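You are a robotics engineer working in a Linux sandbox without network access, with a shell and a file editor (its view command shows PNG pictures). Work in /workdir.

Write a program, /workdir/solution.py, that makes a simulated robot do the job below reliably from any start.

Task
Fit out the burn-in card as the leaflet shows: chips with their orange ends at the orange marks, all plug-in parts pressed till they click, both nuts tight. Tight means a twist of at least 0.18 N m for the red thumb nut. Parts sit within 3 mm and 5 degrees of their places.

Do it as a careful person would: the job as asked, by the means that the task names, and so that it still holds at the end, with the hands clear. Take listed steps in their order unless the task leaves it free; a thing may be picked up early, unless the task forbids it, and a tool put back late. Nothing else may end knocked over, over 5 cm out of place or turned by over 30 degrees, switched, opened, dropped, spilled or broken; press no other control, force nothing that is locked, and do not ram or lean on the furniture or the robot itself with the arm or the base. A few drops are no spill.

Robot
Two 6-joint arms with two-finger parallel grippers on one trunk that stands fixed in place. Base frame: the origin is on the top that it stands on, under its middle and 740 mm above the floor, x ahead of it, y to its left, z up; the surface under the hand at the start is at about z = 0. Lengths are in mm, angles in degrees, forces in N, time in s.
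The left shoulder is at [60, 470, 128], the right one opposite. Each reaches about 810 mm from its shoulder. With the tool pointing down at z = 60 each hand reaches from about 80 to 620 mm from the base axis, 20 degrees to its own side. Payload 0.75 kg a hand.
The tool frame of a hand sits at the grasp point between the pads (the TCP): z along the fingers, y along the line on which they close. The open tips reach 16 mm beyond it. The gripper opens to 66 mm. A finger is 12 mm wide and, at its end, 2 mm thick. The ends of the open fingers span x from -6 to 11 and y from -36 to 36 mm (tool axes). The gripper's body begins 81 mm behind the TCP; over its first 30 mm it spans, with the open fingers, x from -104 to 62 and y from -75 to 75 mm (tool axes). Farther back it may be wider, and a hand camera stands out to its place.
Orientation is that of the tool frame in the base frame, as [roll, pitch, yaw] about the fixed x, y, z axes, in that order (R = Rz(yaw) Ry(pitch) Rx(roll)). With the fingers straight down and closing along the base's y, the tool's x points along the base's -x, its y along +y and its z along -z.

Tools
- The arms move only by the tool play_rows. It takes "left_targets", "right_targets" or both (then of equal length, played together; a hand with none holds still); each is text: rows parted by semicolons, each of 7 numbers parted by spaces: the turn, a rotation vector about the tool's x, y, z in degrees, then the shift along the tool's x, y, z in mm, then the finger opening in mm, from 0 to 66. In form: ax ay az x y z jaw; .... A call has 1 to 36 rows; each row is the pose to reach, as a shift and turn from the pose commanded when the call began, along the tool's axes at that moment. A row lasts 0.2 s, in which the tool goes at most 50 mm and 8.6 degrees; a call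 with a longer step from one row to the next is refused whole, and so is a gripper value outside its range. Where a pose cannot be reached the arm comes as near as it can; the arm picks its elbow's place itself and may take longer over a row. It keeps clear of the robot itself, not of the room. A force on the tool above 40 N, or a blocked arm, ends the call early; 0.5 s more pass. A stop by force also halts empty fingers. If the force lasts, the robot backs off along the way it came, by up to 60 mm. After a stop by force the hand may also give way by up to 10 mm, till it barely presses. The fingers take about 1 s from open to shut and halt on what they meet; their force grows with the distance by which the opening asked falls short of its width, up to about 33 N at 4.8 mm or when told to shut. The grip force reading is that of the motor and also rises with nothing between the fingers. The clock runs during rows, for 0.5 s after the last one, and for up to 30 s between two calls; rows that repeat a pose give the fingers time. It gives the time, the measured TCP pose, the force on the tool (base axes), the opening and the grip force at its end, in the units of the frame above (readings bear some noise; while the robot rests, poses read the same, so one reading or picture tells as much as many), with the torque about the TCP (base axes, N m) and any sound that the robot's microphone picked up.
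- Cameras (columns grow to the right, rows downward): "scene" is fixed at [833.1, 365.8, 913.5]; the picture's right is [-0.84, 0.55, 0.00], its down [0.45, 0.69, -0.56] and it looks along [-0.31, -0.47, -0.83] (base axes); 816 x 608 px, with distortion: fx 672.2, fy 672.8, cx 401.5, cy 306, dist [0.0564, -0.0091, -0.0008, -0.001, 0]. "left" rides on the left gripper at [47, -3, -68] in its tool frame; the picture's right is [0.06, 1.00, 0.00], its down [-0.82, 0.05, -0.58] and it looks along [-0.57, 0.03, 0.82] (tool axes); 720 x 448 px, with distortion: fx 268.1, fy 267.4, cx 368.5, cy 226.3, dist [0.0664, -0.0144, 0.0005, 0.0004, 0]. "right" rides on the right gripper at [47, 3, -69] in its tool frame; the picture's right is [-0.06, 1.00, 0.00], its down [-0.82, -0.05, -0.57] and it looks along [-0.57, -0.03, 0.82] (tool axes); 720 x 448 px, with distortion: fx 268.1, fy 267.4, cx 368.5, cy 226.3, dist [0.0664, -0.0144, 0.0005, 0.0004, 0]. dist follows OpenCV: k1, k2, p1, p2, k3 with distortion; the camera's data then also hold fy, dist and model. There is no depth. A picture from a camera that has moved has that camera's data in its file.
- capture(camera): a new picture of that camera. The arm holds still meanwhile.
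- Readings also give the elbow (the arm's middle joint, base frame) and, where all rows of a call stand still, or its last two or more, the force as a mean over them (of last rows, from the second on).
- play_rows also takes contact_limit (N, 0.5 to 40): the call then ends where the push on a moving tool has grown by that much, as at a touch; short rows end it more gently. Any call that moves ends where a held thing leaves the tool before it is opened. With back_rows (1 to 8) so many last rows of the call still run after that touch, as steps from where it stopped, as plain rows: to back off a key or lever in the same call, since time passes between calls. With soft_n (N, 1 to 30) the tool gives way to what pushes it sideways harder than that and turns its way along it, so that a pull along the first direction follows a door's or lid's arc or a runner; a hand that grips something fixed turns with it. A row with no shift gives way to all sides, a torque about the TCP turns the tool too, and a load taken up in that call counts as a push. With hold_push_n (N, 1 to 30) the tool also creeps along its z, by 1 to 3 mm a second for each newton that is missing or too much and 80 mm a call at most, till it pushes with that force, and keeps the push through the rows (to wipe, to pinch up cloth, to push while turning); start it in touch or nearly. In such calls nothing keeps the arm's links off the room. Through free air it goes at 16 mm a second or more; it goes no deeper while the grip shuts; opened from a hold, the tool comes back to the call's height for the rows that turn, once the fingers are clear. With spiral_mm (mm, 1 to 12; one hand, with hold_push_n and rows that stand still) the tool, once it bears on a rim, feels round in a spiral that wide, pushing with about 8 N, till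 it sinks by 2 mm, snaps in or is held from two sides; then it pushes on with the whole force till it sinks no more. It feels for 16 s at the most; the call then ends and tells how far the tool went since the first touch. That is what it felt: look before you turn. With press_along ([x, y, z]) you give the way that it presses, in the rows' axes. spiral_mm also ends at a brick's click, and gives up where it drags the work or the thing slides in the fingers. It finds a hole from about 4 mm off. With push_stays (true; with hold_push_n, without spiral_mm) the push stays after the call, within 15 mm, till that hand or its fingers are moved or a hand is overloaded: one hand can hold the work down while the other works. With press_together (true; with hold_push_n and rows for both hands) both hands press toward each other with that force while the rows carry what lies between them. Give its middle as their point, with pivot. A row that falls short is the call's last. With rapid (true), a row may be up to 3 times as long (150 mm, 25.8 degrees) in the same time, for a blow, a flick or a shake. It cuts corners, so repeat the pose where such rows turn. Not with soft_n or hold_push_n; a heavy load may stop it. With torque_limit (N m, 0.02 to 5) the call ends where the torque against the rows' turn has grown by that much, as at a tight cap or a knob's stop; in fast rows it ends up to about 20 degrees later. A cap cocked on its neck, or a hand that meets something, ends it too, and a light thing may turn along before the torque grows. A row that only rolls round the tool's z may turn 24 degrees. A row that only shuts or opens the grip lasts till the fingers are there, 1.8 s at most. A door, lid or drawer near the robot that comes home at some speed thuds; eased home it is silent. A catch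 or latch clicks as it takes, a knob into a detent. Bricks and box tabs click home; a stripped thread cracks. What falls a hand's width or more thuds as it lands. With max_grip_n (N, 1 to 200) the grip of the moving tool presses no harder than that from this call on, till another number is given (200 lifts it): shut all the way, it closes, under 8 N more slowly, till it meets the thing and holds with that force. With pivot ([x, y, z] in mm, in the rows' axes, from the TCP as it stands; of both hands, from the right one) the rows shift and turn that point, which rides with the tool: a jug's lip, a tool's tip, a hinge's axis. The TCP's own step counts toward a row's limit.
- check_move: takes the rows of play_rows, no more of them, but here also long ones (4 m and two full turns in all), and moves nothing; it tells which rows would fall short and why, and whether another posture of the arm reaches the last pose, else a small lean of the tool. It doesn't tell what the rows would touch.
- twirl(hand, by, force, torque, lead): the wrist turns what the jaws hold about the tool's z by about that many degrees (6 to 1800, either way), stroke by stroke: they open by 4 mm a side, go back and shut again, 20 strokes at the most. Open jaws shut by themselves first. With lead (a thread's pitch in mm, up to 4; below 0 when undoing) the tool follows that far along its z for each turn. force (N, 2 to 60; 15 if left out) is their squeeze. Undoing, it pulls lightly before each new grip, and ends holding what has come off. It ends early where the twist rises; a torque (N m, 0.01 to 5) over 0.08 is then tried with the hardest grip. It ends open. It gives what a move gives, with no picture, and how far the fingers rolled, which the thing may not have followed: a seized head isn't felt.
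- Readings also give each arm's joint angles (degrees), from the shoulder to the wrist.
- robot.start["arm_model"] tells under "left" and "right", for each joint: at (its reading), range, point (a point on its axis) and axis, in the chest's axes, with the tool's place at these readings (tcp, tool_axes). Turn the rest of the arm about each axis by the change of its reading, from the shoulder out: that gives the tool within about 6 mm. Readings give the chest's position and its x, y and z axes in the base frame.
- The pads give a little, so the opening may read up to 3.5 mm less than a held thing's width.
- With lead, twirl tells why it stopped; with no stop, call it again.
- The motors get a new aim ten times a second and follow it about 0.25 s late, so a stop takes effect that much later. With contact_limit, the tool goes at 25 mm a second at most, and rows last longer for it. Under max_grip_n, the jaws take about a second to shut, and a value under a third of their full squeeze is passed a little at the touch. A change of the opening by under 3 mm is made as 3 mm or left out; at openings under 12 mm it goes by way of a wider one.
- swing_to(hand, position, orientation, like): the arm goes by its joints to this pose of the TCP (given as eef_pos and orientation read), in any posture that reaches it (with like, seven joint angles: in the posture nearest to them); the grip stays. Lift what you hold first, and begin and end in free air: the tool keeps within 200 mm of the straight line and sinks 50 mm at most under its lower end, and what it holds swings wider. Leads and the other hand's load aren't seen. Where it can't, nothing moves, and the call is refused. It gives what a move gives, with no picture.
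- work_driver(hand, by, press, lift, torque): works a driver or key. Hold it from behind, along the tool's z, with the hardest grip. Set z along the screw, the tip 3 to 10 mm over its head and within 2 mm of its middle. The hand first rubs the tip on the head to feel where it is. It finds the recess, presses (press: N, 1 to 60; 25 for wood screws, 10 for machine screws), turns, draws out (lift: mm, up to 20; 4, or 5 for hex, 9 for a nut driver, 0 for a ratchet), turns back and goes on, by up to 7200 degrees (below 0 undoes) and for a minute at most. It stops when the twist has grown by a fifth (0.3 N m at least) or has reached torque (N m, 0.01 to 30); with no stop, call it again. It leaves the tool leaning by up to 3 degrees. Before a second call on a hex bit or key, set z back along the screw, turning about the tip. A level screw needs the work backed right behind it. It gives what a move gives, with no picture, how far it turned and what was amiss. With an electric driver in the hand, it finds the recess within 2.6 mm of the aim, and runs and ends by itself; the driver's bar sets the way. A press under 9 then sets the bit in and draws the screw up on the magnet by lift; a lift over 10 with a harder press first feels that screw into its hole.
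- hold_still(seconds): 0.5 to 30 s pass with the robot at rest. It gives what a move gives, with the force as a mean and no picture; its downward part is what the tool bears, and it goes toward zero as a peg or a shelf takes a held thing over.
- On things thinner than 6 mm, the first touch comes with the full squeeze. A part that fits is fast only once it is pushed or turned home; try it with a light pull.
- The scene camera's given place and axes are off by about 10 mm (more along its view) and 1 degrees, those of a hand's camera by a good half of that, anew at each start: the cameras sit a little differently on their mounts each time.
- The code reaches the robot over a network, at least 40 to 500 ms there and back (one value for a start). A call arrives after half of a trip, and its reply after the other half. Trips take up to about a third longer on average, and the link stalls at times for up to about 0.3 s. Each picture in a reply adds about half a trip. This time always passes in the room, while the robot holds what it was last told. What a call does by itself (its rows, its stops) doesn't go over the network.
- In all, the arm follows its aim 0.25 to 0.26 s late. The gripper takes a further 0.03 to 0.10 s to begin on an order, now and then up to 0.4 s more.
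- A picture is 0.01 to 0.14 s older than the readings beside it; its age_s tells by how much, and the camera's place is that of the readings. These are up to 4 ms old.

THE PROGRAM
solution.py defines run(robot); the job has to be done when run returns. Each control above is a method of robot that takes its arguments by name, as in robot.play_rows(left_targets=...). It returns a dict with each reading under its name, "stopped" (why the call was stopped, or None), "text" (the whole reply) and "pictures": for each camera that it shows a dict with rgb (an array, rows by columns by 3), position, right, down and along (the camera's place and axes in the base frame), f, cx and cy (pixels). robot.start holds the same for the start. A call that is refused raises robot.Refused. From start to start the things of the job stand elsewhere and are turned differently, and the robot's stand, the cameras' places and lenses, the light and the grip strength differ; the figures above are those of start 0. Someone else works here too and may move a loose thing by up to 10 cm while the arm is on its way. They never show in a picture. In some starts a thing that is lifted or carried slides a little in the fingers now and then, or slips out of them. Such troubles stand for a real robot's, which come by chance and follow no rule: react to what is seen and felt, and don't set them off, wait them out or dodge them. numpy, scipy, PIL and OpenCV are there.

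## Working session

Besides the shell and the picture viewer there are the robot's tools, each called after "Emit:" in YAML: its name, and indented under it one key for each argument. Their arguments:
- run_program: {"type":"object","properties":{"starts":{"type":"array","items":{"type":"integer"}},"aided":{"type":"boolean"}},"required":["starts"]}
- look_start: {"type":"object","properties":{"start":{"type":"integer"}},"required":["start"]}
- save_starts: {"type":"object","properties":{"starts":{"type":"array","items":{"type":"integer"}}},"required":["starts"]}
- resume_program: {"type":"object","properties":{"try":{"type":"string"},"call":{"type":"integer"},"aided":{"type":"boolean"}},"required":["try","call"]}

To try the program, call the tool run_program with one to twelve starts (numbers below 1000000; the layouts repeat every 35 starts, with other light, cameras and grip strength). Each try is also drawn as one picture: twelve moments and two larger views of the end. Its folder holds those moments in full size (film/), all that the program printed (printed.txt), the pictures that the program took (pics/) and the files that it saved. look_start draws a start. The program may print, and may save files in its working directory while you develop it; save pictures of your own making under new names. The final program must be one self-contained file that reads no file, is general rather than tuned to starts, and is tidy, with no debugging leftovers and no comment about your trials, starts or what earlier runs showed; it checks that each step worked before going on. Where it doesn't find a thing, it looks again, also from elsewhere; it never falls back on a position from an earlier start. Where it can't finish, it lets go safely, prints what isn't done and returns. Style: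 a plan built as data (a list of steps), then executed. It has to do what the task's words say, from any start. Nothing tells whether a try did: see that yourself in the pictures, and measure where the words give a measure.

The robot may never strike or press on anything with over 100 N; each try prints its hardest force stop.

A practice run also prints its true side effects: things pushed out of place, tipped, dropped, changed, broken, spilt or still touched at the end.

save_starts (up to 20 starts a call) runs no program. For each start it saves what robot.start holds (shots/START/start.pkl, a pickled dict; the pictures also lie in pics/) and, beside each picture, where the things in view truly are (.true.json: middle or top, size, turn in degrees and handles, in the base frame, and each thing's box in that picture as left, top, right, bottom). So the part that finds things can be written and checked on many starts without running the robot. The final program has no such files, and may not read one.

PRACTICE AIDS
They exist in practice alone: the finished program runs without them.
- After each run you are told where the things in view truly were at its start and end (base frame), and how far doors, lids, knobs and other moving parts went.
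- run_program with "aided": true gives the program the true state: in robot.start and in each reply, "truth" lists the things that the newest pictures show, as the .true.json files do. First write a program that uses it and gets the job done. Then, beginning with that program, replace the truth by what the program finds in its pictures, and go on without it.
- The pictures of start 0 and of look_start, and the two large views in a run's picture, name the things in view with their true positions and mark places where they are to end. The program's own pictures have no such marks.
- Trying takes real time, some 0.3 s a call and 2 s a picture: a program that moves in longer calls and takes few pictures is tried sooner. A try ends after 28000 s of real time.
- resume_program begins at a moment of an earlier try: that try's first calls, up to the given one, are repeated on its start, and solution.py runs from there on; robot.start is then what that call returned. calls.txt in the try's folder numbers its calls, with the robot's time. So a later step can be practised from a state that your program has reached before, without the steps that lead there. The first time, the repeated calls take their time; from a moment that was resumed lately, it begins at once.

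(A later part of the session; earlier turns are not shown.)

```bash
cd /workdir; sed -n '/== thumb nut at S1/,$p' runs/013_start0/trace.txt | cut -c1-190 | head -230
```

```text
637 1101s == thumb nut at S1
639 1105s move thumb nut [536.9 131.2  18. ] z [-0. -0.  1.] left w29 [-3.2  0.  -1.8] 20>20 c2.1 [324. -35.  10.]
646 1118s   note what=pick error=[-1.   0.3  1.4  0.2 -0.4  0. ] depth=9.5
650 1124s   hold [ 0.   0.   0.4 -0.   0.   0.3] [0.1 0.  0.4 0.  0.8 0.2] [(36, 36), (42, 42)]
659 1139s   down error=[ 0.2  1.9 -0.4 -0.1  0.2  0.3] left=-0.3
664 1148s move thumb nut [324.9 -32.7  10. ] z [-0.  0.  1.] right w29 [ 0.   3.3 -2.4] 10>10 c0.5 final
673 1168s   note what=pick error=[-0.4  0.5  1.1  0.4  0.  -0.2] depth=9.3
677 1174s   hold [ 0.2  0.2 -0.7  0.  -0.7  0.3] [ 0.2  0.2 -0.7  0.1 -1.1  0.3] [(38, 42), (38, 42)]
677 1174s   card [-0.5  0.2 -0.5 -0.1  0.3  0. ] 83 91
681 1179s   hold [ 0.2  0.2 -0.8  0.2 -0.3  0.3] [ 0.3  0.1 -0.9  0.3 -0.6  0.2] [(36, 42), (38, 42)]
681 1179s   card [-0.6  0.5 -0.5 -0.1  0.2  0. ] 72 77
689 1192s   line hop=(0, 0) error=[-0.   0.3  1.2  0.1 -0.5 -0. ]
690 1194s   touch below=-0.1 error=[ 0.6  0.8  0.1  0.2 -0.5 -0.2]
691 1194s   hold [ 0.2  0.2 -0.8  0.2  0.1  0.3] [ 0.4  0.1 -1.1  0.2 -0.9  0.2] [(36, 42), (39, 42)]
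691 1194s   touch below=-0.0 corner=-0.2 error=[ 0.9  1.3  0.   0.2 -0.5 -0.2] clicked=False
699 1205s   hold [ 0.3  0.2 -0.9  0.2  0.1  0.3] [ 0.4  0.2 -1.   0.3 -0.2  0.3] [(35, 42), (37, 42)]
699 1205s   card [-0.4  0.4 -0.3 -0.   0.3  0. ] 76 81
702 1211s   line hop=(0, 0) error=[ 0.2 -0.   0.7 -0.1 -0.7  0.3]
703 1212s   touch below=5.1 error=[-1.2 -0.6 -5.1 -0.4  0.3  0.3]
704 1212s   hold [-0.   0.2 -0.5 -0.   0.3  0.3] [ 0.1  0.2 -0.7  0.   1.   0.3] [(37, 42), (38, 42)]
704 1212s   touch below=5.2 corner=5.6 error=[-0.9 -0.4 -5.2 -0.4  0.3  0.3] clicked=False
706 1217s   note what=laid left=0.3 error=[-0.7 -0.7  0.1 -0.5  0.9  0.3]
710 1222s   card [-0.9  0.4 -0.7 -0.1  0.3 -0. ] 80 89
710 1222s   off error=[-0.6 -0.3  0.  -0.3  0.2 -0.9]
710 1222s == run the nut at S1 down
712 1230s   card [-0.5  0.1 -0.1  0.2  0.3  0. ] 45 59
712 1230s   note what=stance side=right q=[  26.5   12.8   98.3    0.6   69.3 -160. ] lean=0.0
721 1245s == over run the nut at S1 down
727 1256s stroke 0 [0.046, 0.085, 0.043, 0.149] w 29.1 27.4 [ 0.9  1.5 -1. ] []
729 1257s MISHAP row 1 steps farther than a row can; nothing moved
729 1257s == recover
739 1282s == run the nut at S1 down
742 1296s   card [-0.3 -0.1 -0.   0.1  0.3 -0. ] 46 58
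742 1296s   note what=stance side=right q=[  26.5   12.8   98.3    0.6   69.3 -160. ] lean=0.0
752 1312s == over run the nut at S1 down
758 1323s stroke 0 [0.109, 0.029, 0.018, 0.002] w 27.7 27.4 [ 0.3  0.8 -0.8] [[420.0, -288.0, 85.0]]
760 1324s MISHAP row 1 steps farther than a row can; nothing moved
760 1324s == recover
770 1349s == run the nut at S1 down
773 1363s   card [-0.4  0.  -0.   0.1  0.3  0. ] 47 59
773 1363s   note what=stance side=right q=[  26.5   12.8   98.3    0.6   69.3 -160. ] lean=0.0
781 1377s == over run the nut at S1 down
787 1388s stroke 0 [0.071, 0.037, 0.06, 0.098] w 28.3 27.4 [-1.1 -0.6 -1.9] [[420.0, -288.0, 84.0]]
789 1390s MISHAP row 1 steps farther than a row can; nothing moved
789 1390s == recover
797 1411s == run the nut at S1 down
800 1424s   card [-0.3  0.2  0.1  0.1  0.2 -0. ] 45 59
800 1424s   note what=stance side=right q=[  26.5   12.8   98.3    0.6   69.3 -160. ] lean=0.0
808 1438s == over run the nut at S1 down
814 1448s stroke 0 [0.099, 0.107, 0.073, 0.047] w 27.9 27.4 [-1.6 -0.7 -1.6] [[420.0, -288.0, 83.0]]
816 1450s MISHAP row 1 steps farther than a row can; nothing moved
816 1450s == recover
824 1474s == thumb nut at S2
827 1482s move thumb nut [526.6 231.7  18. ] z [-0.  0.  1.] left w29 [ 3.1 -0.  -1.6] 25>25 c0.9 final
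836 1499s   note what=pick error=[-0.9 -0.2 -2.3 -0.5  0.1 -0. ] depth=9.6
840 1507s   hold [ 1.   0.   0.9 -0.2 -0.   0.2] [ 1.2  0.   0.8 -0.2  2.   0.2] [(32, 36), (33, 36)]
840 1507s   card [-0.3 -0.6  0.2  0.   0.2  0. ] 54 69
845 1514s   hold [ 1.   0.   0.9 -0.2 -0.2  0.2] [ 0.9  0.   0.9 -0.2 -1.1  0.2] [(36, 36), (36, 36)]
845 1514s   card [ 0.1 -0.5  0.1  0.   0.1 -0.1] 46 52
850 1522s   line hop=(0, 0) error=[ 0.  -0.2  4.4 -0.1  0.4 -0.1]
852 1526s   touch below=5.0 error=[ 1.1  0.1 -5.   0.5  0.4 -0.2]
853 1526s   hold [ 1.   0.1  0.9 -0.2  0.   0.2] [ 1.   0.1  0.9 -0.2  0.3  0.2] [(35, 36), (35, 36)]
853 1526s   touch below=5.1 corner=4.9 error=[-0.3 -0.3 -5.1  0.6  0.4 -0.2] clicked=False
855 1530s   note what=laid left=0.1 error=[ 0.3  0.1 -0.2  1.   0.6  0.1]
859 1534s   card [-0.2 -0.2  0.1  0.1  0.1 -0. ] 61 72
859 1534s   off error=[-0.2 -0.2 -0.6 -0.   0.  -2.6]
859 1534s == run the nut at S2 down
862 1550s   card [ 0.1  0.4 -0.5  0.1  0.1  0. ] 88 93
862 1550s   note what=stance side=right q=[  49.    44.    46.6    0.6   89.7 -160. ] lean=0.0
874 1570s == over run the nut at S2 down
880 1581s stroke 0 [0.057, 0.061, 0.074, 0.056] w 28.8 27.4 [-0.4 -0.1 -6.3] [[420.0, -288.0, 83.0]]
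882 1582s MISHAP row 1 steps farther than a row can; nothing moved
882 1582s == recover
890 1604s == run the nut at S2 down
893 1618s   card [ 0.2  0.5 -0.3  0.1  0.  -0. ] 93 99
893 1618s   note what=stance side=right q=[  49.    44.    46.6    0.6   89.7 -160. ] lean=0.0
903 1634s == over run the nut at S2 down
909 1645s stroke 0 [0.088, 0.081, 0.044, 0.05] w 27.9 27.4 [-0.6  0.5 -8.5] [[420.0, -288.0, 83.0]]
911 1647s MISHAP row 1 steps farther than a row can; nothing moved
911 1647s == recover
919 1667s == run the nut at S2 down
922 1679s   card [-0.1  0.4 -0.3  0.1  0.1  0.1] 94 99
922 1679s   note what=stance side=right q=[  49.    44.    46.6    0.6   89.7 -160. ] lean=0.0
936 1703s == over run the nut at S2 down
942 1714s stroke 0 [0.121, 0.074, 0.03, 0.055] w 27.4 27.3 [ 0.2  1.9 -5.5] [[420.0, -288.0, 83.0]]
944 1716s MISHAP row 1 steps farther than a row can; nothing moved
944 1716s == recover
952 1737s == run the nut at S2 down
955 1751s   card [-0.1  0.4 -0.6  0.1  0.1  0.1] 90 94
955 1751s   note what=stance side=right q=[  49.    44.    46.6    0.6   89.7 -160. ] lean=0.0
963 1764s == over run the nut at S2 down
969 1775s stroke 0 [-0.007, 0.006, 0.037, 0.041] w 27.7 27.4 [ -0.4   0.4 -11.5] [[420.0, -288.0, 83.0]]
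971 1776s MISHAP row 1 steps farther than a row can; nothing moved
971 1776s == recover
979 1798s == yellow load module at R1
981 1801s   label kind=yellow load module sharpness=[1.4 0.  0.  1.4] contrast=[21.  0.  0.  0.]
981 1801s move yellow load module [ 400.  -437.5   22. ] z [ 0. -0.  1.] right w28 [ 0.  0. -3.] 0>0 c0.1 final
995 1829s   note what=pick error=[ 0.2  0.5  0.6 -0.1 -1.   0.2] depth=16.9
999 1834s   hold [-0.7  0.1  0.3 -0.3 -0.4  0.4] [-0.7  0.1  0.3 -0.3 -0.4  0.4] [(44, 45), (44, 45)]
999 1834s   card [-1.1  0.3 -0.1  0.3  0.   0.1] 115 128
1005 1843s   hold [-0.5  0.2  0.  -0.5 -0.1  0.1] [-0.5  0.2  0.1 -0.5 -0.1  0.1] [(44, 45), (43, 45)]
1005 1843s   card [-0.9  0.1 -0.2  0.3 -0.1  0.1] 117 139
1009 1850s   line hop=(0, 0) error=[-0.1  0.2  1.3 -0.2 -0.2  0. ]
1010 1852s   touch below=0.4 error=[-0.3  0.1 -0.4 -0.3 -0.1 -0.2]
1012 1853s   hold [ 0.   0.  -0.1  0.2  1.7  0. ] [-0.   0.  -0.1  0.2  1.8 -0. ] [(34, 45), (33, 45)]
1012 1853s   touch below=1.7 corner=1.0 error=[-0.3 -0.4 -1.7 -0.2 -0.2 -0.6] clicked=False
1013 1856s   press force=14 strayed=[ 0.2  0.3 -0.8] read=[ 4.   1.6 21.8] clicked=False
1014 1858s   press force=18 strayed=[ 0.2  0.3 -1.3] read=[ 4.5  1.4 27.5] clicked=False
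1015 1859s TEXT play_rows ['heard: snap']
1015 1859s   press force=21 strayed=[ 0.2  0.4 -4.8] read=[10.1  4.9 29.4] clicked=True
1015 1859s   note what=pressed left=1.3 clicked=True
1018 1864s == red load module at R2
1020 1869s   label kind=red load module sharpness=[0.  0.7 1.  0. ] contrast=[ 0. 36.  1.  0.]
1020 1869s move red load module [ 366.9 -498.6   16.8] z [-0.8  0.5 -0. ] right w28 [0. 3. 0.] 60>30 c2.1 final
1041 1909s   note what=pick error=[-1.2 -0.1 -1.5 -0.2  0.6  0.5] depth=10.1
1045 1918s   hold [-0.   0.2 -1.2 -0.   0.5  0.1] [ 2.1  0.2 -0.3 -0.1 11.5  0.2] [(21, 24), (34, 38)]
1045 1918s   card [-1.1 -0.5  0.1  0.1  0.2 -0. ] 91 105
1050 1926s   hold [-0.  -0.  -0.1 -0.  -0.   0.1] [ -2.7  -0.   -1.2   0.1 -13.6  -0.2] [(36, 38), (38, 38)]
1050 1926s   card [-1.  -0.4 -0.2  0.2  0.2  0.1] 92 107
1058 1939s   line hop=(0, 0) error=[ 1.1 -0.7  3.  -0.3 -0.2  0.2]
1059 1941s   touch below=-0.3 error=[ 1.  -0.2  0.3 -0.5 -0.1  0.1]
1061 1943s   hold [ 0.1  0.  -0.3  0.   0.   0. ] [ -2.6   0.1  -1.5   0.1 -13.6  -0.2] [(37, 38), (38, 38)]
1061 1943s   touch below=1.2 corner=0.7 error=[-0.4  0.8 -1.2  1.2  0.6 -1.1] clicked=False
1069 1954s   hold [ 0.   0.1 -0.2  0.   0.1  0.1] [ -2.6   0.   -1.5   0.1 -13.6  -0.1] [(35, 38), (38, 38)]
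1069 1954s   card [-1.1 -0.4  0.2  0.1  0.2  0.1] 92 110
1078 1969s   line hop=(0, 0) error=[ 0.3 -0.1 -0.2  0.6  0.1 -0.1]
1079 1971s   touch below=0.3 error=[ 0.3 -0.  -0.3  0.6  0.1 -0.2]
1081 1972s   hold [ 0.2  0.1 -0.6  0.  -0.1  0. ] [ 0.2  0.1 -0.5  0.  -0.1  0. ] [(37, 38), (38, 38)]
1081 1972s   touch below=2.0 corner=1.0 error=[-0.6  0.4 -2.   2.2  1.  -1.2] clicked=False
1082 1975s   press force=14 strayed=[ 0.2  0.7 -0.1] read=[ 6.2  1.  28.4] clicked=False
1083 1976s   press force=18 strayed=[ 0.   0.8 -0.6] read=[ 7.3  3.1 33.6] clicked=False
1084 1978s   press force=21 strayed=[-0.4  0.9 -1. ] read=[-3.  -7.5 33.5] clicked=False
1085 1980s TEXT play_rows ['stopped in row 5 (right hand): the force on the tool passed its limit at 40 N (the readings are from after the stop); the commanded pose is now the measured one']
1085 1980s STOP play_rows stopped in row 5 (right hand): the force on the tool passed its limit at 40 N (the readings are from after the stop); the commanded pose is now the measured one
1085 1980s   note what=pressed left=6.1 clicked=False
1093 1991s   hold [ 0.4  0.1 -1.   0.1 -0.2 -0.1] [ -2.3   0.1  -2.2   0.2 -13.4  -0.3] [(37, 38), (38, 38)]
1093 1991s   card [-0.9 -0.2 -0.1  0.2  0.1  0.1] 86 108
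1103 2007s   line hop=(1, 0) error=[ 1.5  0.9  8.9  0.5 -0.8 -0. ]
1105 2011s   touch below=1.0 error=[-0.8 -1.1 -1.  -0.6  0.3 -0. ]
1107 2013s   hold [ 0.4  0.1 -1.   0.1 -0.1 -0.1] [ -2.3   0.   -2.1   0.3 -13.3  -0.3] [(37, 38), (38, 38)]
1107 2013s   touch below=1.7 corner=1.3 error=[-0.8 -1.6 -1.7  1.1  0.9 -0.8] clicked=False
1108 2015s   press force=14 strayed=[-0.3  0.9 -0.2] read=[ 7.5  1.5 31. ] clicked=False
1109 2017s   press force=18 strayed=[-0.3  0.9 -0.4] read=[ 5.1 -0.3 34.1] clicked=False
1110 2019s   press force=21 strayed=[-0.4  0.5 -1.1] read=[ -8.  -10.7  32.2] clicked=False
1111 2020s TEXT play_rows ['stopped in row 5 (right hand): the force on the tool passed its limit at 40 N (the readings are from after the stop); the commanded pose is now the measured one']
1111 2020s STOP play_rows stopped in row 5 (right hand): the force on the tool passed its limit at 40 N (the readings are from after the stop); the commanded pose is now the measured one
1111 2020s   note what=pressed left=5.5 clicked=False
1119 2032s   hold [ 0.7  0.1 -0.9  0.1  0.1 -0.1] [ -2.3  -0.   -2.6   0.7 -15.2  -0.4] [(22, 24), (38, 38)]
1119 2032s   card [-1.  -0.4  0.1  0.2  0.3  0.1] 78 94
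1127 2044s   hold [ 0.2 -0.   0.1  0.   0.2 -0.1] [ 3.  -0.   1.8 -0.  15.2 -0.1] [(24, 24), (37, 38)]
1127 2044s   card [-1.3 -0.6  0.1  0.1  0.4  0. ] 78 91
1135 2057s   hold [ 0.   0.  -0.6 -0.  -0.1  0.2] [ -2.9   0.   -2.    0.1 -14.7   0. ] [(21, 24), (32, 38)]
1135 2057s   card [-1.  -0.2 -0.2  0.2  0.2  0.1] 88 108
1145 2072s   hold [-0.1  0.   0.2 -0.  -0.7  0.3] [ 0.6  0.1  0.1 -0.3  2.2  0.2] [(31, 38), (33, 38)]
1145 2072s   card [-1.2 -0.8  0.3  0.1  0.4 -0. ] 76 87
1158 2094s   line hop=(-1, 0) error=[ 1.4  1.6 10.2  0.  -1.   0.2]
1160 2097s   touch below=2.9 error=[ 0.1  2.  -2.9 -1.3 -0.4  0.4]
1161 2099s TEXT play_rows ['heard: snap']
1162 2099s   hold [-0.1  0.   0.3 -0.  -0.9  0.2] [-0.2  0.   0.4 -0.  -1.   0.3] [(26, 38), (28, 38)]
1162 2099s   touch below=7.2 corner=6.8 error=[-0.1  1.5 -7.2  1.   0.9 -0.8] clicked=True
1162 2099s   note what=pressed left=0.4 clicked=True
1165 2104s == white load module at R3
1169 2113s   label kind=white load module sharpness=[0.7 0.  1.  0. ] contrast=[1. 0. 0. 0.]
1171 2119s   label kind=white load module sharpness=[0.7 0.9 1.  1.2] contrast=[ 1.  0.  0. 21.]
1171 2119s move white load module [ 278.  -474.9    8.8] z [0.9 0.4 0. ] right w28 [-0. -3.  2.] 45>45 c2.1 [ 296. -315.   14.]
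1190 2153s   note what=pick error=[ 1.8  0.  -0.2  0.6 -2.1 -0.2] depth=15.5
1194 2161s   hold [-0.7  0.1 -0.4 -0.1  0.1 -0. ] [-0.6  0.1 -0.4 -0.1  0.2 -0. ] [(35, 38), (36, 38)]
1199 2171s   down error=[ 1.2 -1.3  0.3  0.1 -0.1 -1.2] left=0.3
1204 2177s move white load module [ 298.1 -316.    14. ] z [ 0. -0.  1.] right w28 [-0.  0. -3.] 0>0 c0.1 final
1225 2212s   note what=pick error=[ 1.6  1.4  1.2  0.7 -0.3 -0.6] depth=16.9
1229 2220s   hold [ 0.1  0.2 -0.3  0.4 -0.5  0. ] [ 0.2  0.2 -0.4  0.4 -0.6  0. ] [(38, 45), (39, 45)]
1229 2220s   card [-0.7  0.1 -0.1  0.   0.2  0.1] 70 85
1233 2225s   hold [ 0.1  0.2 -0.3  0.5 -0.5  0. ] [ 0.1  0.2 -0.4  0.5 -0.6 -0. ] [(41, 45), (42, 45)]
1233 2225s   card [-0.8 -0.3 -0.3  0.2  0.2  0.1] 66 85
1243 2241s   line hop=(0, 0) error=[ 0.3 -0.2  2.8  0.  -0.  -0. ]
1244 2243s   touch below=0.7 error=[ 0.1  0.5 -0.7 -0.1  0.1  0.4]
1246 2245s   hold [ 0.5  0.2 -0.2  0.2  1.2 -0. ] [ 0.6  0.3 -0.2 -0.2  1.3 -0. ] [(30, 45), (31, 45)]
1246 2245s   touch below=2.9 corner=2.7 error=[ 0.   0.2 -2.9  0.   0.   0.4] clicked=False
1247 2247s   press force=14 strayed=[-0.3  0.6 -0.2] read=[ 2.   1.7 22.3] clicked=False
1248 2249s TEXT play_rows ['heard: snap']
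1248 2249s   press force=18 strayed=[ 0.   0.4 -2.8] read=[ 7.3  5.5 23.3] clicked=True
1248 2249s   note what=pressed left=1.6 clicked=True
1251 2254s == blue load module at R4
1253 2258s   label kind=blue load module sharpness=[0.  0.8 0.9 0. ] contrast=[ 0.  1. 29.  0.]
1253 2258s move blue load module [ 280.7 -394.1    8.8] z [ 0.2 -1.  -0. ] right w28 [ 0. -3.  0.] 60>30 c1.8 final
1272 2293s   note what=pick error=[-0.9  0.7 -0.1 -0.1 -0.5  0.2] depth=10.2
1276 2303s   hold [-0.2  0.2 -0.8 -0.  -0.2  0.1] [-0.2  0.2 -0.8 -0.  -0.2  0.1] [(33, 38), (34, 38)]
1276 2303s   card [-0.   0.7  0.3  0.2  0.4  0.1] 58 70
1281 2309s   hold [-0.3  0.1 -0.5 -0.  -0.5 -0. ] [-0.3  0.1 -0.5 -0.  -0.5 -0. ] [(34, 38), (36, 38)]
1281 2309s   card [0.2 0.7 0.1 0.2 0.3 0.1] 57 69
1286 2318s   line hop=(0, 0) error=[ 0.4 -0.4  1.4  0.1 -0.5 -0.2]
1287 2320s   touch below=0.6 error=[-0.7 -0.4 -0.6  0.  -0.  -0.4]
1289 2321s   hold [-0.6  0.1 -0.6  0.  -0.5  0.2] [-0.6  0.1 -0.3 -0.   0.   0.3] [(23, 24), (35, 38)]
1289 2321s   touch below=2.9 corner=2.7 error=[-0.2 -0.4 -2.9 -1.7 -1.7  1.1] clicked=False
1290 2324s   press force=14 strayed=[-0.2 -0.8 -0.9] read=[ 3.7  6.8 21.1] clicked=False
1291 2325s   press force=18 strayed=[-0.4 -1.6 -1.8] read=[14.5 13.8 25.8] clicked=False
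1292 2327s   press force=21 strayed=[-0.1 -2.4 -2.6] read=[ 3.3  8.9 27.8] clicked=False
1292 2327s   note what=pressed left=3.0 clicked=False
1297 2336s   card [-0.7  0.1  0.3 -0.   0.4  0. ] 115 128
1313 2362s   note what=tamp left=9.3 lean=4.6
1315 2366s MISHAP the blue load module does not click into R4
1315 2366s == recover
1323 2387s == blue load module at R4
1326 2397s   label kind=blue load module sharpness=[1.9 0.  0.7 0. ] contrast=[27.  0.  3.  0.]
1326 2397s move blue load module [476.9 -89.4  41.6] z [-0. -0.  1.] right w28 [ 0.  0. -3.] 0>0 c0.3 final
1343 2427s   note what=pick error=[-1.6 -1.2 -4.5 -0.6  0.3  0. ] depth=16.9
1347 2432s   hold [-0.9  0.5 -0.4  1.4 -2.3  0. ] [-0.9  0.5 -0.4  1.4 -2.4  0. ] [(39, 45), (40, 45)]
1347 2432s   card [-0.6 -0.1 -0.5  0.1  0.2  0. ] 49 65
1351 2437s   hold [-0.7  0.5 -0.7  1.2 -1.8 -0.1] [-0.7  0.5 -0.6  1.4 -1.9 -0.1] [(41, 45), (42, 45)]
1351 2437s   card [-0.6 -0.4 -0.4 -0.   0.2 -0. ] 33 56
1361 2453s   line hop=(0, 0) error=[-0.7  0.4 -0.4  0.2 -0.  -0.2]
1362 2455s   touch below=0.6 error=[-0.8  0.4 -0.6  0.2 -0.1 -0.2]
1364 2457s   hold [-0.3  0.6 -0.6  0.4 -0.5 -0.2] [-0.9  0.4 -0.5  1.6 -2.5 -0.1] [(37, 45), (39, 45)]
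1364 2457s   touch below=2.3 corner=2.0 error=[-0.6  0.1 -2.3  0.1 -0.1 -0.3] clicked=False
1365 2459s   press force=14 strayed=[-0.2  0.5 -0.2] read=[-12.1 -11.4  17.7] clicked=False
1366 2461s   press force=18 strayed=[-0.3  0.5 -1.1] read=[-4.5 -5.1 23.3] clicked=False
1367 2463s   press force=21 strayed=[ 0.   0.4 -2.6] read=[11.6  8.8 30.7] clicked=False
1368 2464s TEXT play_rows ['stopped in row 5 (right hand): the force on the tool passed its limit at 40 N (the readings are from after the stop); the commanded pose is now the measured one']
1368 2464s STOP play_rows stopped in row 5 (right hand): the force on the tool passed its limit at 40 N (the readings are from after the stop); the commanded pose is now the measured one
1368 2464s   note what=pressed left=2.7 clicked=False
1375 2476s   card [-0.5  0.1  0.2  0.   0.4  0. ] 106 121
1383 2489s   note what=tamp left=4.2 lean=4.6
1385 2493s MISHAP the blue load module does not click into R4
1385 2493s == recover
1393 2514s == blue load module at R4
1396 2524s   label kind=blue load module sharpness=[1.9 0.  0.  0.7] contrast=[32.  0.  0.  2.]
1396 2524s move blue load module [477.6 -89.   40.9] z [-0.  0.  1.] right w28 [0. 3. 0.] 15>15 c0.3 final
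1407 2544s   note what=pick error=[-1.1 -0.8 -0.4 -0.5  0.6  0.7] depth=15.1
1411 2548s   hold [-0.3  0.2  0.4 -0.9  1.4  0.1] [-0.3  0.2  0.4 -0.9  1.6  0.1] [(32, 38), (32, 38)]
1411 2548s   card [-3.7 -0.3 -0.1 -0.1  0.2  1.2] 65 76
```

```bash
cd /workdir; sed -n '/^1411 /,$p' runs/013_start0/trace.txt | grep -v "  card\|  hold\|TEXT play_rows \['stopped" | cut -c1-170 | head -120; cat runs/013_start0/printed.txt | tail -30
```

```text
1421 2565s   line hop=(0, 0) error=[-0.6 -0.1  0.8 -0.2 -0.3  0.3]
1422 2566s   touch below=0.7 error=[-0.5 -0.2 -0.7  0.  -0.2  0.3]
1424 2568s   touch below=2.2 corner=1.6 error=[-0.   0.3 -2.2 -0.9 -1.1  1.2] clicked=False
1425 2570s   press force=14 strayed=[-0.5 -0.5 -0.5] read=[-5.2 -0.5 19.3] clicked=False
1426 2572s   press force=18 strayed=[-0.5 -0.5 -0.5] read=[ 1.2  3.8 24.1] clicked=False
1427 2574s   press force=21 strayed=[-0.6 -0.5 -0.9] read=[ 2.6  5.7 29. ] clicked=False
1428 2576s   press force=24 strayed=[-0.4 -0.4 -1.4] read=[ 8.4  8.9 31.9] clicked=False
1428 2576s   note what=pressed left=4.8 clicked=False
1444 2603s   note what=tamp left=-1.0 lean=4.6
1445 2605s   press force=12 strayed=[ 0.   0.  -0.1] read=[ 0.6  0.4 16.8] clicked=False
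1446 2607s   press force=17 strayed=[-0.1  0.1 -0.2] read=[ 3.1  2.1 22.2] clicked=False
1447 2609s TEXT play_rows ['heard: snap']
1447 2609s   press force=21 strayed=[ 0.8 -1.1 -3. ] read=[ 2.5 -0.8 22.7] clicked=True
1449 2612s == fuse holder at F1
1452 2621s   label kind=fuse holder sharpness=[0.  0.8 0.  1. ] contrast=[ 0. 21.  0.  2.]
1452 2621s move fuse holder [432.8 124.4  14.3] z [-0.9 -0.5 -0. ] left w24 [0. 0. 6.] 45>45 c2.5 [322. -32.  13.]
1464 2643s   note what=pick error=[-0.3 -0.4 -0.  -0.8 -0.1 -0.2] depth=9.9
1480 2669s   down error=[-0.8  0.9 -1.4 -0.1  0.1 -0.4] left=-1.4
1485 2676s move fuse holder [320.9 -29.7  13. ] z [-0.  0.  1.] right w24 [-0.  0. -3.] 0>0 c0.1 final
1502 2709s   note what=pick error=[ 1.3  1.7  1.6  0.8 -0.5  0.2] depth=15.9
1521 2738s   line hop=(0, 0) error=[ 0.1 -0.   1.5  0.2 -0.5 -0. ]
1522 2740s   touch below=0.8 error=[ 0.6  0.2 -0.8  0.2 -0.5  0.1]
1524 2742s   touch below=2.8 corner=3.3 error=[ 0.2  0.3 -2.8  0.2 -0.7 -0. ] clicked=False
1525 2744s   press force=14 strayed=[ 0.3 -0.3 -1.1] read=[ 4.8  2.1 20.7] clicked=False
1526 2746s   press force=18 strayed=[ 0.4 -0.4 -2.1] read=[ 9.6  4.4 28.8] clicked=False
1527 2748s   press force=21 strayed=[ 0.4 -0.4 -2.2] read=[ 0.8 -0.5 23.2] clicked=False
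1528 2750s TEXT play_rows ['heard: snap']
1528 2750s   press force=24 strayed=[ 0.3 -0.4 -5.3] read=[-6.4 -1.4 26.2] clicked=True
1528 2750s   note what=pressed left=-1.5 clicked=True
1531 2755s == fuse holder at F2
1534 2762s   label kind=fuse holder sharpness=[0.9 0.  0.  0.8] contrast=[17.  0.  0.  1.]
1534 2762s move fuse holder [449.6 223.8  14.3] z [0.3 1.  0. ] left w24 [ 0.  0. -3.] 45>45 c2.2 [322. -32.  13.]
1540 2776s   note what=pick error=[-0.4 -0.3  1.5 -0.  -0.5 -0.1] depth=9.8
1549 2795s   down error=[-0.1  0.3 -0.6 -0.2  0.1  0.2] left=-0.5
1554 2802s move fuse holder [321.2 -31.   13. ] z [-0.  0.  1.] right w13 [0. 0. 0.] 0>0 c0.1 final
1567 2830s   note what=pick error=[ 0.6  1.1 -1.3 -0.3  0.3  0.1] depth=12.9
1576 2845s   line hop=(0, 0) error=[ 0.3  0.2  2.7  0.2 -0.  -0.2]
1577 2847s   touch below=0.6 error=[-0.4  0.6 -0.6 -0.   0.4 -0. ]
1579 2849s   touch below=2.2 corner=2.3 error=[-0.3  0.1 -2.2  0.   0.3 -0.1] clicked=False
1580 2851s   press force=14 strayed=[-0.2  0.5 -1.3] read=[ 2.5  0.8 20.8] clicked=False
1581 2853s TEXT play_rows ['heard: snap']
1581 2853s   press force=18 strayed=[ 0.   0.3 -5.4] read=[ 8.9  3.7 24.1] clicked=True
1581 2853s   note what=pressed left=-0.6 clicked=True
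1584 2858s == relay at K1
1587 2868s MISHAP a part is not where it was
1587 2868s == recover
1600 2902s == relay at K1
1603 2912s   label kind=relay sharpness=[1.6 0.  0.  1.3] contrast=[0. 0. 0. 8.]
1603 2912s move relay [613.5  39.   22.8] z [-0.2  1.  -0. ] left w22 [0. 0. 0.] 60>30 c4.0 [432.  52.  23.]
1605 2920s MISHAP a part is not where it was
1605 2920s == recover
1617 2951s == relay at K1
1619 2955s   label kind=relay sharpness=[0.  0.  1.3 0. ] contrast=[0. 0. 1. 0.]
1621 2960s   label kind=relay sharpness=[0.  1.2 1.3 0. ] contrast=[ 0. 14.  1.  0.]
1621 2960s move relay [614.8  28.2  18.8] z [-0.2  1.  -0. ] left w30 [0. 3. 6.] 60>30 c4.1 [324. -36.  15.]
1631 2980s   note what=pick error=[ 2.7 -0.3 11.6 -0.6 -1.3  0.3] depth=12.5
1631 2980s MISHAP the fingers met something beside the relay
1631 2980s == recover
1642 3006s == relay at K1
1645 3016s   label kind=relay sharpness=[0.9 0.  0.  0.8] contrast=[1. 0. 0. 1.]
1648 3027s   label kind=relay sharpness=[0.9 0.9 0.  0.8] contrast=[1. 1. 0. 1.]
1651 3040s   label kind=relay sharpness=[0.9 0.9 0.  0.8] contrast=[1. 1. 2. 1.]
1653 3044s   label kind=relay sharpness=[0.9 0.9 0.  1. ] contrast=[1. 1. 2. 1.]
1655 3050s   label kind=relay sharpness=[1.8 0.9 0.  1. ] contrast=[12.  1.  2.  1.]
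1655 3050s move relay [614.4  28.2  18.8] z [-0.2  1.   0. ] left w30 [ 0. -3.  6.] 60>30 c4.1 [324. -36.  15.]
1669 3075s   note what=pick error=[ 1.8 -1.2 10.3 -0.1 -1.9 -0. ] depth=12.4
1669 3075s MISHAP the fingers met something beside the relay
1670 3080s == end
597  studs the clamp bar does not sit right
604  studs a part is not where it was
616  studs the clamp bar is not to be found
626  studs the clamp bar is not to be found
729 1 down row 1 steps farther than a row can; nothing moved
760 1 down row 1 steps farther than a row can; nothing moved
789 1 down row 1 steps farther than a row can; nothing moved
816 1 down row 1 steps farther than a row can; nothing moved
882 2 down row 1 steps farther than a row can; nothing moved
911 2 down row 1 steps farther than a row can; nothing moved
944 2 down row 1 steps farther than a row can; nothing moved
971 2 down row 1 steps farther than a row can; nothing moved
1315 R4 the blue load module does not click into R4
1385 R4 the blue load module does not click into R4
1587 K1 a part is not where it was
1605 K1 a part is not where it was
1631 K1 the fingers met something beside the relay
1669 K1 the fingers met something beside the relay
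FAILED ['the studs', 'run the nut at S1 down', 'run the nut at S2 down', 'K1'] calls 1670 sim 3080 real 3397 cpu 111
```

```bash
cd /workdir; sed -n '/== yellow load/,$p' runs/013_start1/trace.txt | grep -v "  card\|  hold\|TEXT play_rows \['stopped\|label\|touch below=[-0-9.]* error" | cut -c1-150 | head -150
```

```text
931 1480s == yellow load module at R1
934 1491s move yellow load module [ 386.6 -419.9   16.8] z [ 0.8 -0.6 -0. ] right w28 [ 0.  3. -3.] 30>60 c2.4 [ 443. -300.   22.]
946 1511s   note what=pick error=[ 1.6  0.1  0.9  0.1 -0.1 -0.3] depth=14.3
958 1532s   down error=[ 1.1 -0.2  2.1  0.8  0.5 -0.2] left=2.2
963 1539s move yellow load module [ 443.9 -301.9   22. ] z [ 0. -0.  1.] right w18 [-3.  0.  2.] 15>15 c0.2 final
975 1559s   note what=pick error=[ 0.3 -0.2 -2.4 -0.1 -0.4 -0. ] depth=13.2
995 1589s   line hop=(0, 0) error=[ 0.7  0.1  2.4 -0.5 -0.1 -0. ]
998 1592s   touch below=2.2 corner=2.2 error=[ 0.2 -0.2 -2.2  0.4  0.7 -0.6] clicked=False
999 1594s   press force=14 strayed=[-0.1  1.  -1. ] read=[ 7.4  5.9 18.7] clicked=False
1000 1595s   press force=18 strayed=[-0.1  0.9 -1.4] read=[ 7.1  4.5 21.1] clicked=False
1001 1597s   press force=21 strayed=[-0.2  0.9 -1.9] read=[ 9.2  6.  23.9] clicked=False
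1002 1599s   press force=24 strayed=[-0.2  1.  -3.2] read=[ 5.2  2.3 23.9] clicked=False
1002 1599s   note what=pressed left=2.3 clicked=False
1022 1633s   note what=tamp left=0.1 lean=9.8
1023 1635s   press force=12 strayed=[ 0.7 -1.1 -0.8] read=[ 4.5  5.  19.4] clicked=False
1024 1637s   press force=17 strayed=[ 0.5 -1.1 -1.1] read=[ 6.9  7.8 26.3] clicked=False
1025 1638s TEXT play_rows ['heard: snap']
1025 1638s   press force=21 strayed=[-1.  -0.7 -2.2] read=[-0.5  3.6 28.2] clicked=True
1027 1642s == red load module at R2
1029 1646s move red load module [ 383.5 -488.    22. ] z [ 0. -0.  1.] right w28 [-0. -3.  6.] 30>30 c0.8 final
1044 1672s   note what=pick error=[-0.7 -0.2 -1.3  0.5 -0.3 -0.6] depth=10.3
1084 1729s   line hop=(0, 0) error=[ 1.8  1.   4.4  0.8 -0.7 -0.3]
1088 1733s   touch below=-0.1 corner=-0.9 error=[ 2.5 -0.   0.1 -0.6 -2.2  1.5] clicked=False
1099 1747s   line hop=(0, 0) error=[ 0.6  0.3  4.2  0.3 -0.5  0. ]
1102 1750s   touch below=1.6 corner=1.1 error=[-0.2 -0.8 -1.6 -1.1 -0.6  0.3] clicked=False
1103 1753s   press force=14 strayed=[-0.   0.1  0.3] read=[-1.3  2.  19.5] clicked=False
1104 1754s   press force=18 strayed=[0.1 0.2 0.2] read=[ 1.3  5.9 22.6] clicked=False
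1105 1756s   press force=21 strayed=[ 0.2  0.1 -0.1] read=[ 4.8  8.6 27. ] clicked=False
1106 1758s   press force=24 strayed=[ 0.5  0.  -0.4] read=[ 7.1 11.3 30.1] clicked=False
1106 1758s   note what=pressed left=6.4 clicked=False
1123 1781s   line hop=(1, 0) error=[-1.  -0.8  1.1 -0.6  0.3  0.1]
1126 1784s   touch below=1.9 corner=1.3 error=[ 0.1 -1.3 -1.9 -1.7 -0.7  0.7] clicked=False
1127 1786s   press force=14 strayed=[-0.2  0.1  0. ] read=[ 3.3  6.9 20.1] clicked=False
1128 1788s   press force=18 strayed=[-0.1  0.1 -0. ] read=[ 9.  10.4 24.9] clicked=False
1129 1789s   press force=21 strayed=[ 0.2  0.1 -0.3] read=[ 7.2  9.9 28.3] clicked=False
1130 1791s   press force=24 strayed=[ 0.4  0.4 -0.4] read=[12.9 14.5 31. ] clicked=False
1130 1791s   note what=pressed left=6.2 clicked=False
1144 1810s   line hop=(-1, 0) error=[ 1.2 -0.6  1.1  0.  -0.6 -0.4]
1147 1813s   touch below=0.8 corner=-0.7 error=[ 1.  -0.7 -0.8 -1.2 -1.7  0.6] clicked=False
1162 1833s   line hop=(0, 0.9) error=[ 0.7  0.4  2.2  0.5 -0.9  0.1]
1165 1837s   touch below=2.7 corner=1.7 error=[-0.6 -1.9 -2.7 -1.5 -2.   1.3] clicked=False
1166 1839s   press force=14 strayed=[-0.2 -0.1 -0.6] read=[ 0.3  7.9 18.7] clicked=False
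1167 1840s   press force=18 strayed=[-0.  -0.4 -0.8] read=[13.5 16.1 24.5] clicked=False
1168 1842s   press force=21 strayed=[ 0.2 -1.2 -1.5] read=[13.1 16.1 26.5] clicked=False
1169 1844s   press force=24 strayed=[ 0.4 -2.6 -2.4] read=[12.1 16.6 28.9] clicked=False
1169 1844s   note what=pressed left=4.3 clicked=False
1185 1867s   note what=tamp left=-0.2 lean=19.9
1186 1868s   press force=12 strayed=[ 0.3 -1.8 -1.3] read=[10.1 10.5 16.1] clicked=False
1188 1872s MISHAP the red load module does not click into R2
1188 1872s == recover
1189 1874s == red load module at R2
1193 1884s move red load module [ 456.9 -118.6   41.3] z [-0.  -0.1  1. ] right w28 [0. 3. 2.] 37>30 c1.0 final
1212 1916s   note what=pick error=[ 0.   0.3 -1.3  0.  -0.3 -0.2] depth=16.2
1237 1948s   line hop=(0, 0) error=[ 0.2 -0.5  2.1  0.2 -0.3  0.1]
1240 1951s   touch below=1.8 corner=1.5 error=[-0.2  0.6 -1.8 -0.7 -1.1  0.9] clicked=False
1241 1953s   press force=14 strayed=[ 0.5 -0.1 -0.4] read=[ 4.9  7.9 19.7] clicked=False
1242 1955s   press force=18 strayed=[ 0.5 -0.3 -1.2] read=[13.7 14.2 24.2] clicked=False
1243 1956s   press force=21 strayed=[ 0.5 -0.7 -1.5] read=[ 5.9 10.7 25. ] clicked=False
1244 1958s   press force=24 strayed=[ 0.7 -1.9 -2.9] read=[11.9 13.7 29.5] clicked=False
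1244 1958s   note what=pressed left=3.9 clicked=False
1256 1978s   note what=tamp left=-0.3 lean=20.1
1257 1980s   press force=12 strayed=[-0.7 -1.6 -1.5] read=[ 7.7  6.8 17. ] clicked=False
1258 1981s   press force=17 strayed=[-0.7 -1.7 -1.7] read=[ 5.5  3.1 21.3] clicked=False
1260 1985s MISHAP the red load module does not click into R2
1260 1985s == recover
1261 1987s == red load module at R2
1263 1992s move red load module [ 450.2 -124.5   40.7] z [-0. -0.  1.] right w18 [-3.  0.  2.] 30>30 c0.7 final
1275 2013s   note what=pick error=[ 0.8  0.   0.2  0.4 -0.4  0.3] depth=14.3
1289 2031s   line hop=(0, 0) error=[ 0.5  0.2  3.1  0.2  0.  -0.1]
1292 2034s   touch below=1.6 corner=0.9 error=[ 0.4 -0.1 -1.6  1.2  1.1 -1.2] clicked=False
1293 2036s   press force=14 strayed=[-0.1  0.5 -0.2] read=[ 1.9 -0.8 16.3] clicked=False
1294 2038s   press force=18 strayed=[ 0.1  0.8 -0.7] read=[10.8  7.7 23.8] clicked=False
1295 2040s   press force=21 strayed=[ 0.4  1.1 -1.1] read=[13.1  8.7 23.3] clicked=False
1296 2041s   press force=24 strayed=[ 0.4  1.2 -1.5] read=[10.7  6.1 26.7] clicked=False
1296 2041s   note what=pressed left=4.8 clicked=False
1311 2066s   note what=tamp left=0.4 lean=15.0
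1312 2067s   press force=12 strayed=[ 0.3  0.1 -0.6] read=[ 7.2  6.4 18.5] clicked=False
1313 2069s   press force=17 strayed=[ 0.3  0.1 -0.7] read=[ 3.3  3.3 20.5] clicked=False
1314 2071s   press force=21 strayed=[ 0.2 -1.1 -0.4] read=[-1.1 -0.5 22.6] clicked=False
1315 2072s   press force=25 strayed=[ 0.2 -1.  -0.5] read=[ 7.   6.5 28.9] clicked=False
1316 2074s   press force=28 strayed=[ 0.2 -1.1 -0.6] read=[ 9.2  8.9 32.8] clicked=False
1318 2077s MISHAP the red load module does not click into R2
1318 2077s == recover
1319 2079s == red load module at R2
1325 2090s move red load module [ 445.2 -128.7   42.5] z [ 0.3 -0.   1. ] right w28 [0. 3. 6.] 33>30 c0.9 final
1336 2106s   note what=pick error=[-0.2 -0.3  1.5  0.   0.2  0. ] depth=14.1
1354 2129s   line hop=(0, 0) error=[ 1.2 -0.7  0.8  0.1 -0.4 -0.2]
1357 2132s   touch below=1.0 corner=-2.1 error=[ 0.9 -1.8 -1.  -1.2 -1.2  0.5] clicked=False
1369 2148s   line hop=(0, 0) error=[ 0.5  0.7  2.1  0.7 -0.4  0.1]
1372 2152s   touch below=3.4 corner=2.7 error=[ 0.3 -1.5 -3.4 -1.1 -1.4  1.1] clicked=False
1373 2154s   press force=14 strayed=[ 0.1 -0.5 -0.5] read=[ 7.5  9.9 20.1] clicked=False
1374 2155s   press force=18 strayed=[ 0.2 -0.9 -0.8] read=[ 9.9 12.7 23.1] clicked=False
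1375 2157s   press force=21 strayed=[ 0.5 -2.1 -1.4] read=[ 5.6 11.8 24.6] clicked=False
1375 2157s   note what=pressed left=4.1 clicked=False
1388 2179s   note what=tamp left=-0.2 lean=15.0
1389 2181s   press force=12 strayed=[-0.1 -2.1 -1.2] read=[ 3.9  3.6 18. ] clicked=False
1391 2184s MISHAP the red load module does not click into R2
1391 2184s == recover
1392 2186s == white load module at R3
1414 2234s   note what=pick error=[-0.8 -1.3  0.3  0.2  0.2 -0.6] depth=16.4
1422 2250s   down error=[ 1.3 -1.6 -0.3  0.2 -0.1 -0.6] left=-0.3
1433 2271s move white load module [ 229.6 -425.5    8.8] z [-1. -0.  0.] right w28 [-3. -3.  0.] 15>15 c3.0 [ 443.  -300.    16.8]
1453 2302s   note what=pick error=[ 2.7  0.4  0.6 -0.1 -0.1 -0.3] depth=13.2
1461 2315s   down error=[-0.6 -0.8  0.8  0.2 -0.1  0.2] left=0.8
1466 2321s move white load module [ 441.5 -301.1   16.8] z [ 0. -1. -0.] right w28 [ 0. -3.  6.] 45>45 c1.8 final
1478 2340s   note what=pick error=[ 0.8 -0.7 -1.   0.  -0.3 -0.4] depth=15.3
1489 2358s   line hop=(0, 0) error=[ 0.2  0.4  3.3  0.4 -0.2 -0.1]
1492 2362s   touch below=2.3 corner=1.6 error=[ 0.1 -0.  -2.3 -2.  -2.   1.3] clicked=False
1493 2364s   press force=14 strayed=[ 0.9 -1.2 -0.4] read=[ 0.6  6.9 19.1] clicked=False
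1494 2365s   press force=18 strayed=[ 1.  -2.6 -1. ] read=[ 6.7 10.5 24.1] clicked=False
1494 2365s   note what=pressed left=5.7 clicked=False
1522 2402s   line hop=(0, 0) error=[ 1.4 -0.8  3.1  0.2 -0.6 -0.2]
1525 2406s   touch below=1.8 corner=0.3 error=[ 0.  -1.3 -1.8 -1.9 -1.6  1.4] clicked=False
1538 2423s   line hop=(1, 0) error=[-0.2 -0.   2.4  0.4 -0.2  0.1]
1541 2426s   touch below=0.8 corner=-0.1 error=[-0.2 -1.5 -0.8 -1.4 -1.6  1.1] clicked=False
1553 2442s   line hop=(-1, 0) error=[ 0.2  0.5  3.  -0.3 -0.1  0.3]
1556 2446s   touch below=2.2 corner=1.6 error=[-0.1  0.6 -2.2 -2.  -1.6  1.3] clicked=False
1557 2448s   press force=14 strayed=[ 0.6 -0.4 -0. ] read=[ 1.3  8.7 15. ] clicked=False
1558 2449s   press force=18 strayed=[ 0.7 -1.8 -0.6] read=[ 2.4  8.8 19.6] clicked=False
1558 2449s   note what=pressed left=5.8 clicked=False
1574 2471s   line hop=(0, 0.9) error=[ 1.  -0.3  1.4 -0.7 -0.3  0. ]
1577 2474s   touch below=1.8 corner=1.3 error=[ 0.8 -0.2 -1.8 -1.7 -1.6  1.2] clicked=False
1578 2476s   press force=14 strayed=[ 0.8 -0.3 -0.1] read=[-0.6  5.5 17.3] clicked=False
1579 2478s   press force=18 strayed=[ 0.8 -0.3 -0.2] read=[ 5.2 11.7 22.3] clicked=False
1580 2479s   press force=21 strayed=[ 0.8 -2.4 -1.4] read=[ 1.1  8.8 25.4] clicked=False
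1580 2479s   note what=pressed left=5.5 clicked=False
1595 2501s   line hop=(0, -0.9) error=[ 0.9 -0.   3.   0.5 -0.5  0.2]
1598 2504s   touch below=2.5 corner=1.7 error=[-1.3 -0.8 -2.5 -1.  -1.5  1.1] clicked=False
1599 2506s   press force=14 strayed=[ 0.5 -0.1  0.3] read=[12.6 14.6 18.4] clicked=False
1600 2507s   press force=18 strayed=[ 0.5 -0.3  0.2] read=[ 5.6 11.2 19.6] clicked=False
1601 2509s   press force=21 strayed=[ 0.6 -0.7  0. ] read=[ 8.5 12.9 21.6] clicked=False
1602 2511s   press force=24 strayed=[ 1.2 -3.9 -2. ] read=[ 9.6 14.1 25.5] clicked=False
1602 2511s   note what=pressed left=4.7 clicked=False
1613 2529s   note what=tamp left=-0.5 lean=25.0
1614 2531s   press force=12 strayed=[-1.1 -0.1 -0.9] read=[ 4.7  3.2 19.7] clicked=False
1615 2532s   press force=17 strayed=[-1.2 -0.2 -0.9] read=[10.2  9.8 22.3] clicked=False
1616 2534s   press force=21 strayed=[-1.2 -0.3 -1.2] read=[10.1  7.8 27.1] clicked=False
1617 2536s   press force=25 strayed=[-1.4 -0.9 -1.5] read=[ 9.5  6.7 28.7] clicked=False
1618 2537s STOP play_rows stopped in row 5 (right hand): the force on the tool passed its limit at 40 N (the readings are from after the stop); the co
1620 2540s MISHAP the white load module does not click into R3
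1620 2540s == recover
1621 2543s == white load module at R3
1627 2556s move white load module [442.  -86.8  41.6] z [-0.1 -0.   1. ] left w28 [0. 3. 6.] 28>30 c1.8 final
1644 2587s   note what=pick error=[-0.2 -0.8  0.5 -0.7  0.5  0.3] depth=11.9
1648 2591s MISHAP the left arm cannot reach that far
1648 2591s == recover
1659 2606s   down error=[ 0.1 -0.8  1.2 -0.6 -0.2  0.4] left=1.3
1662 2610s == white load module at R3
1664 2612s MISHAP a part is not where it was
1664 2612s == recover
```

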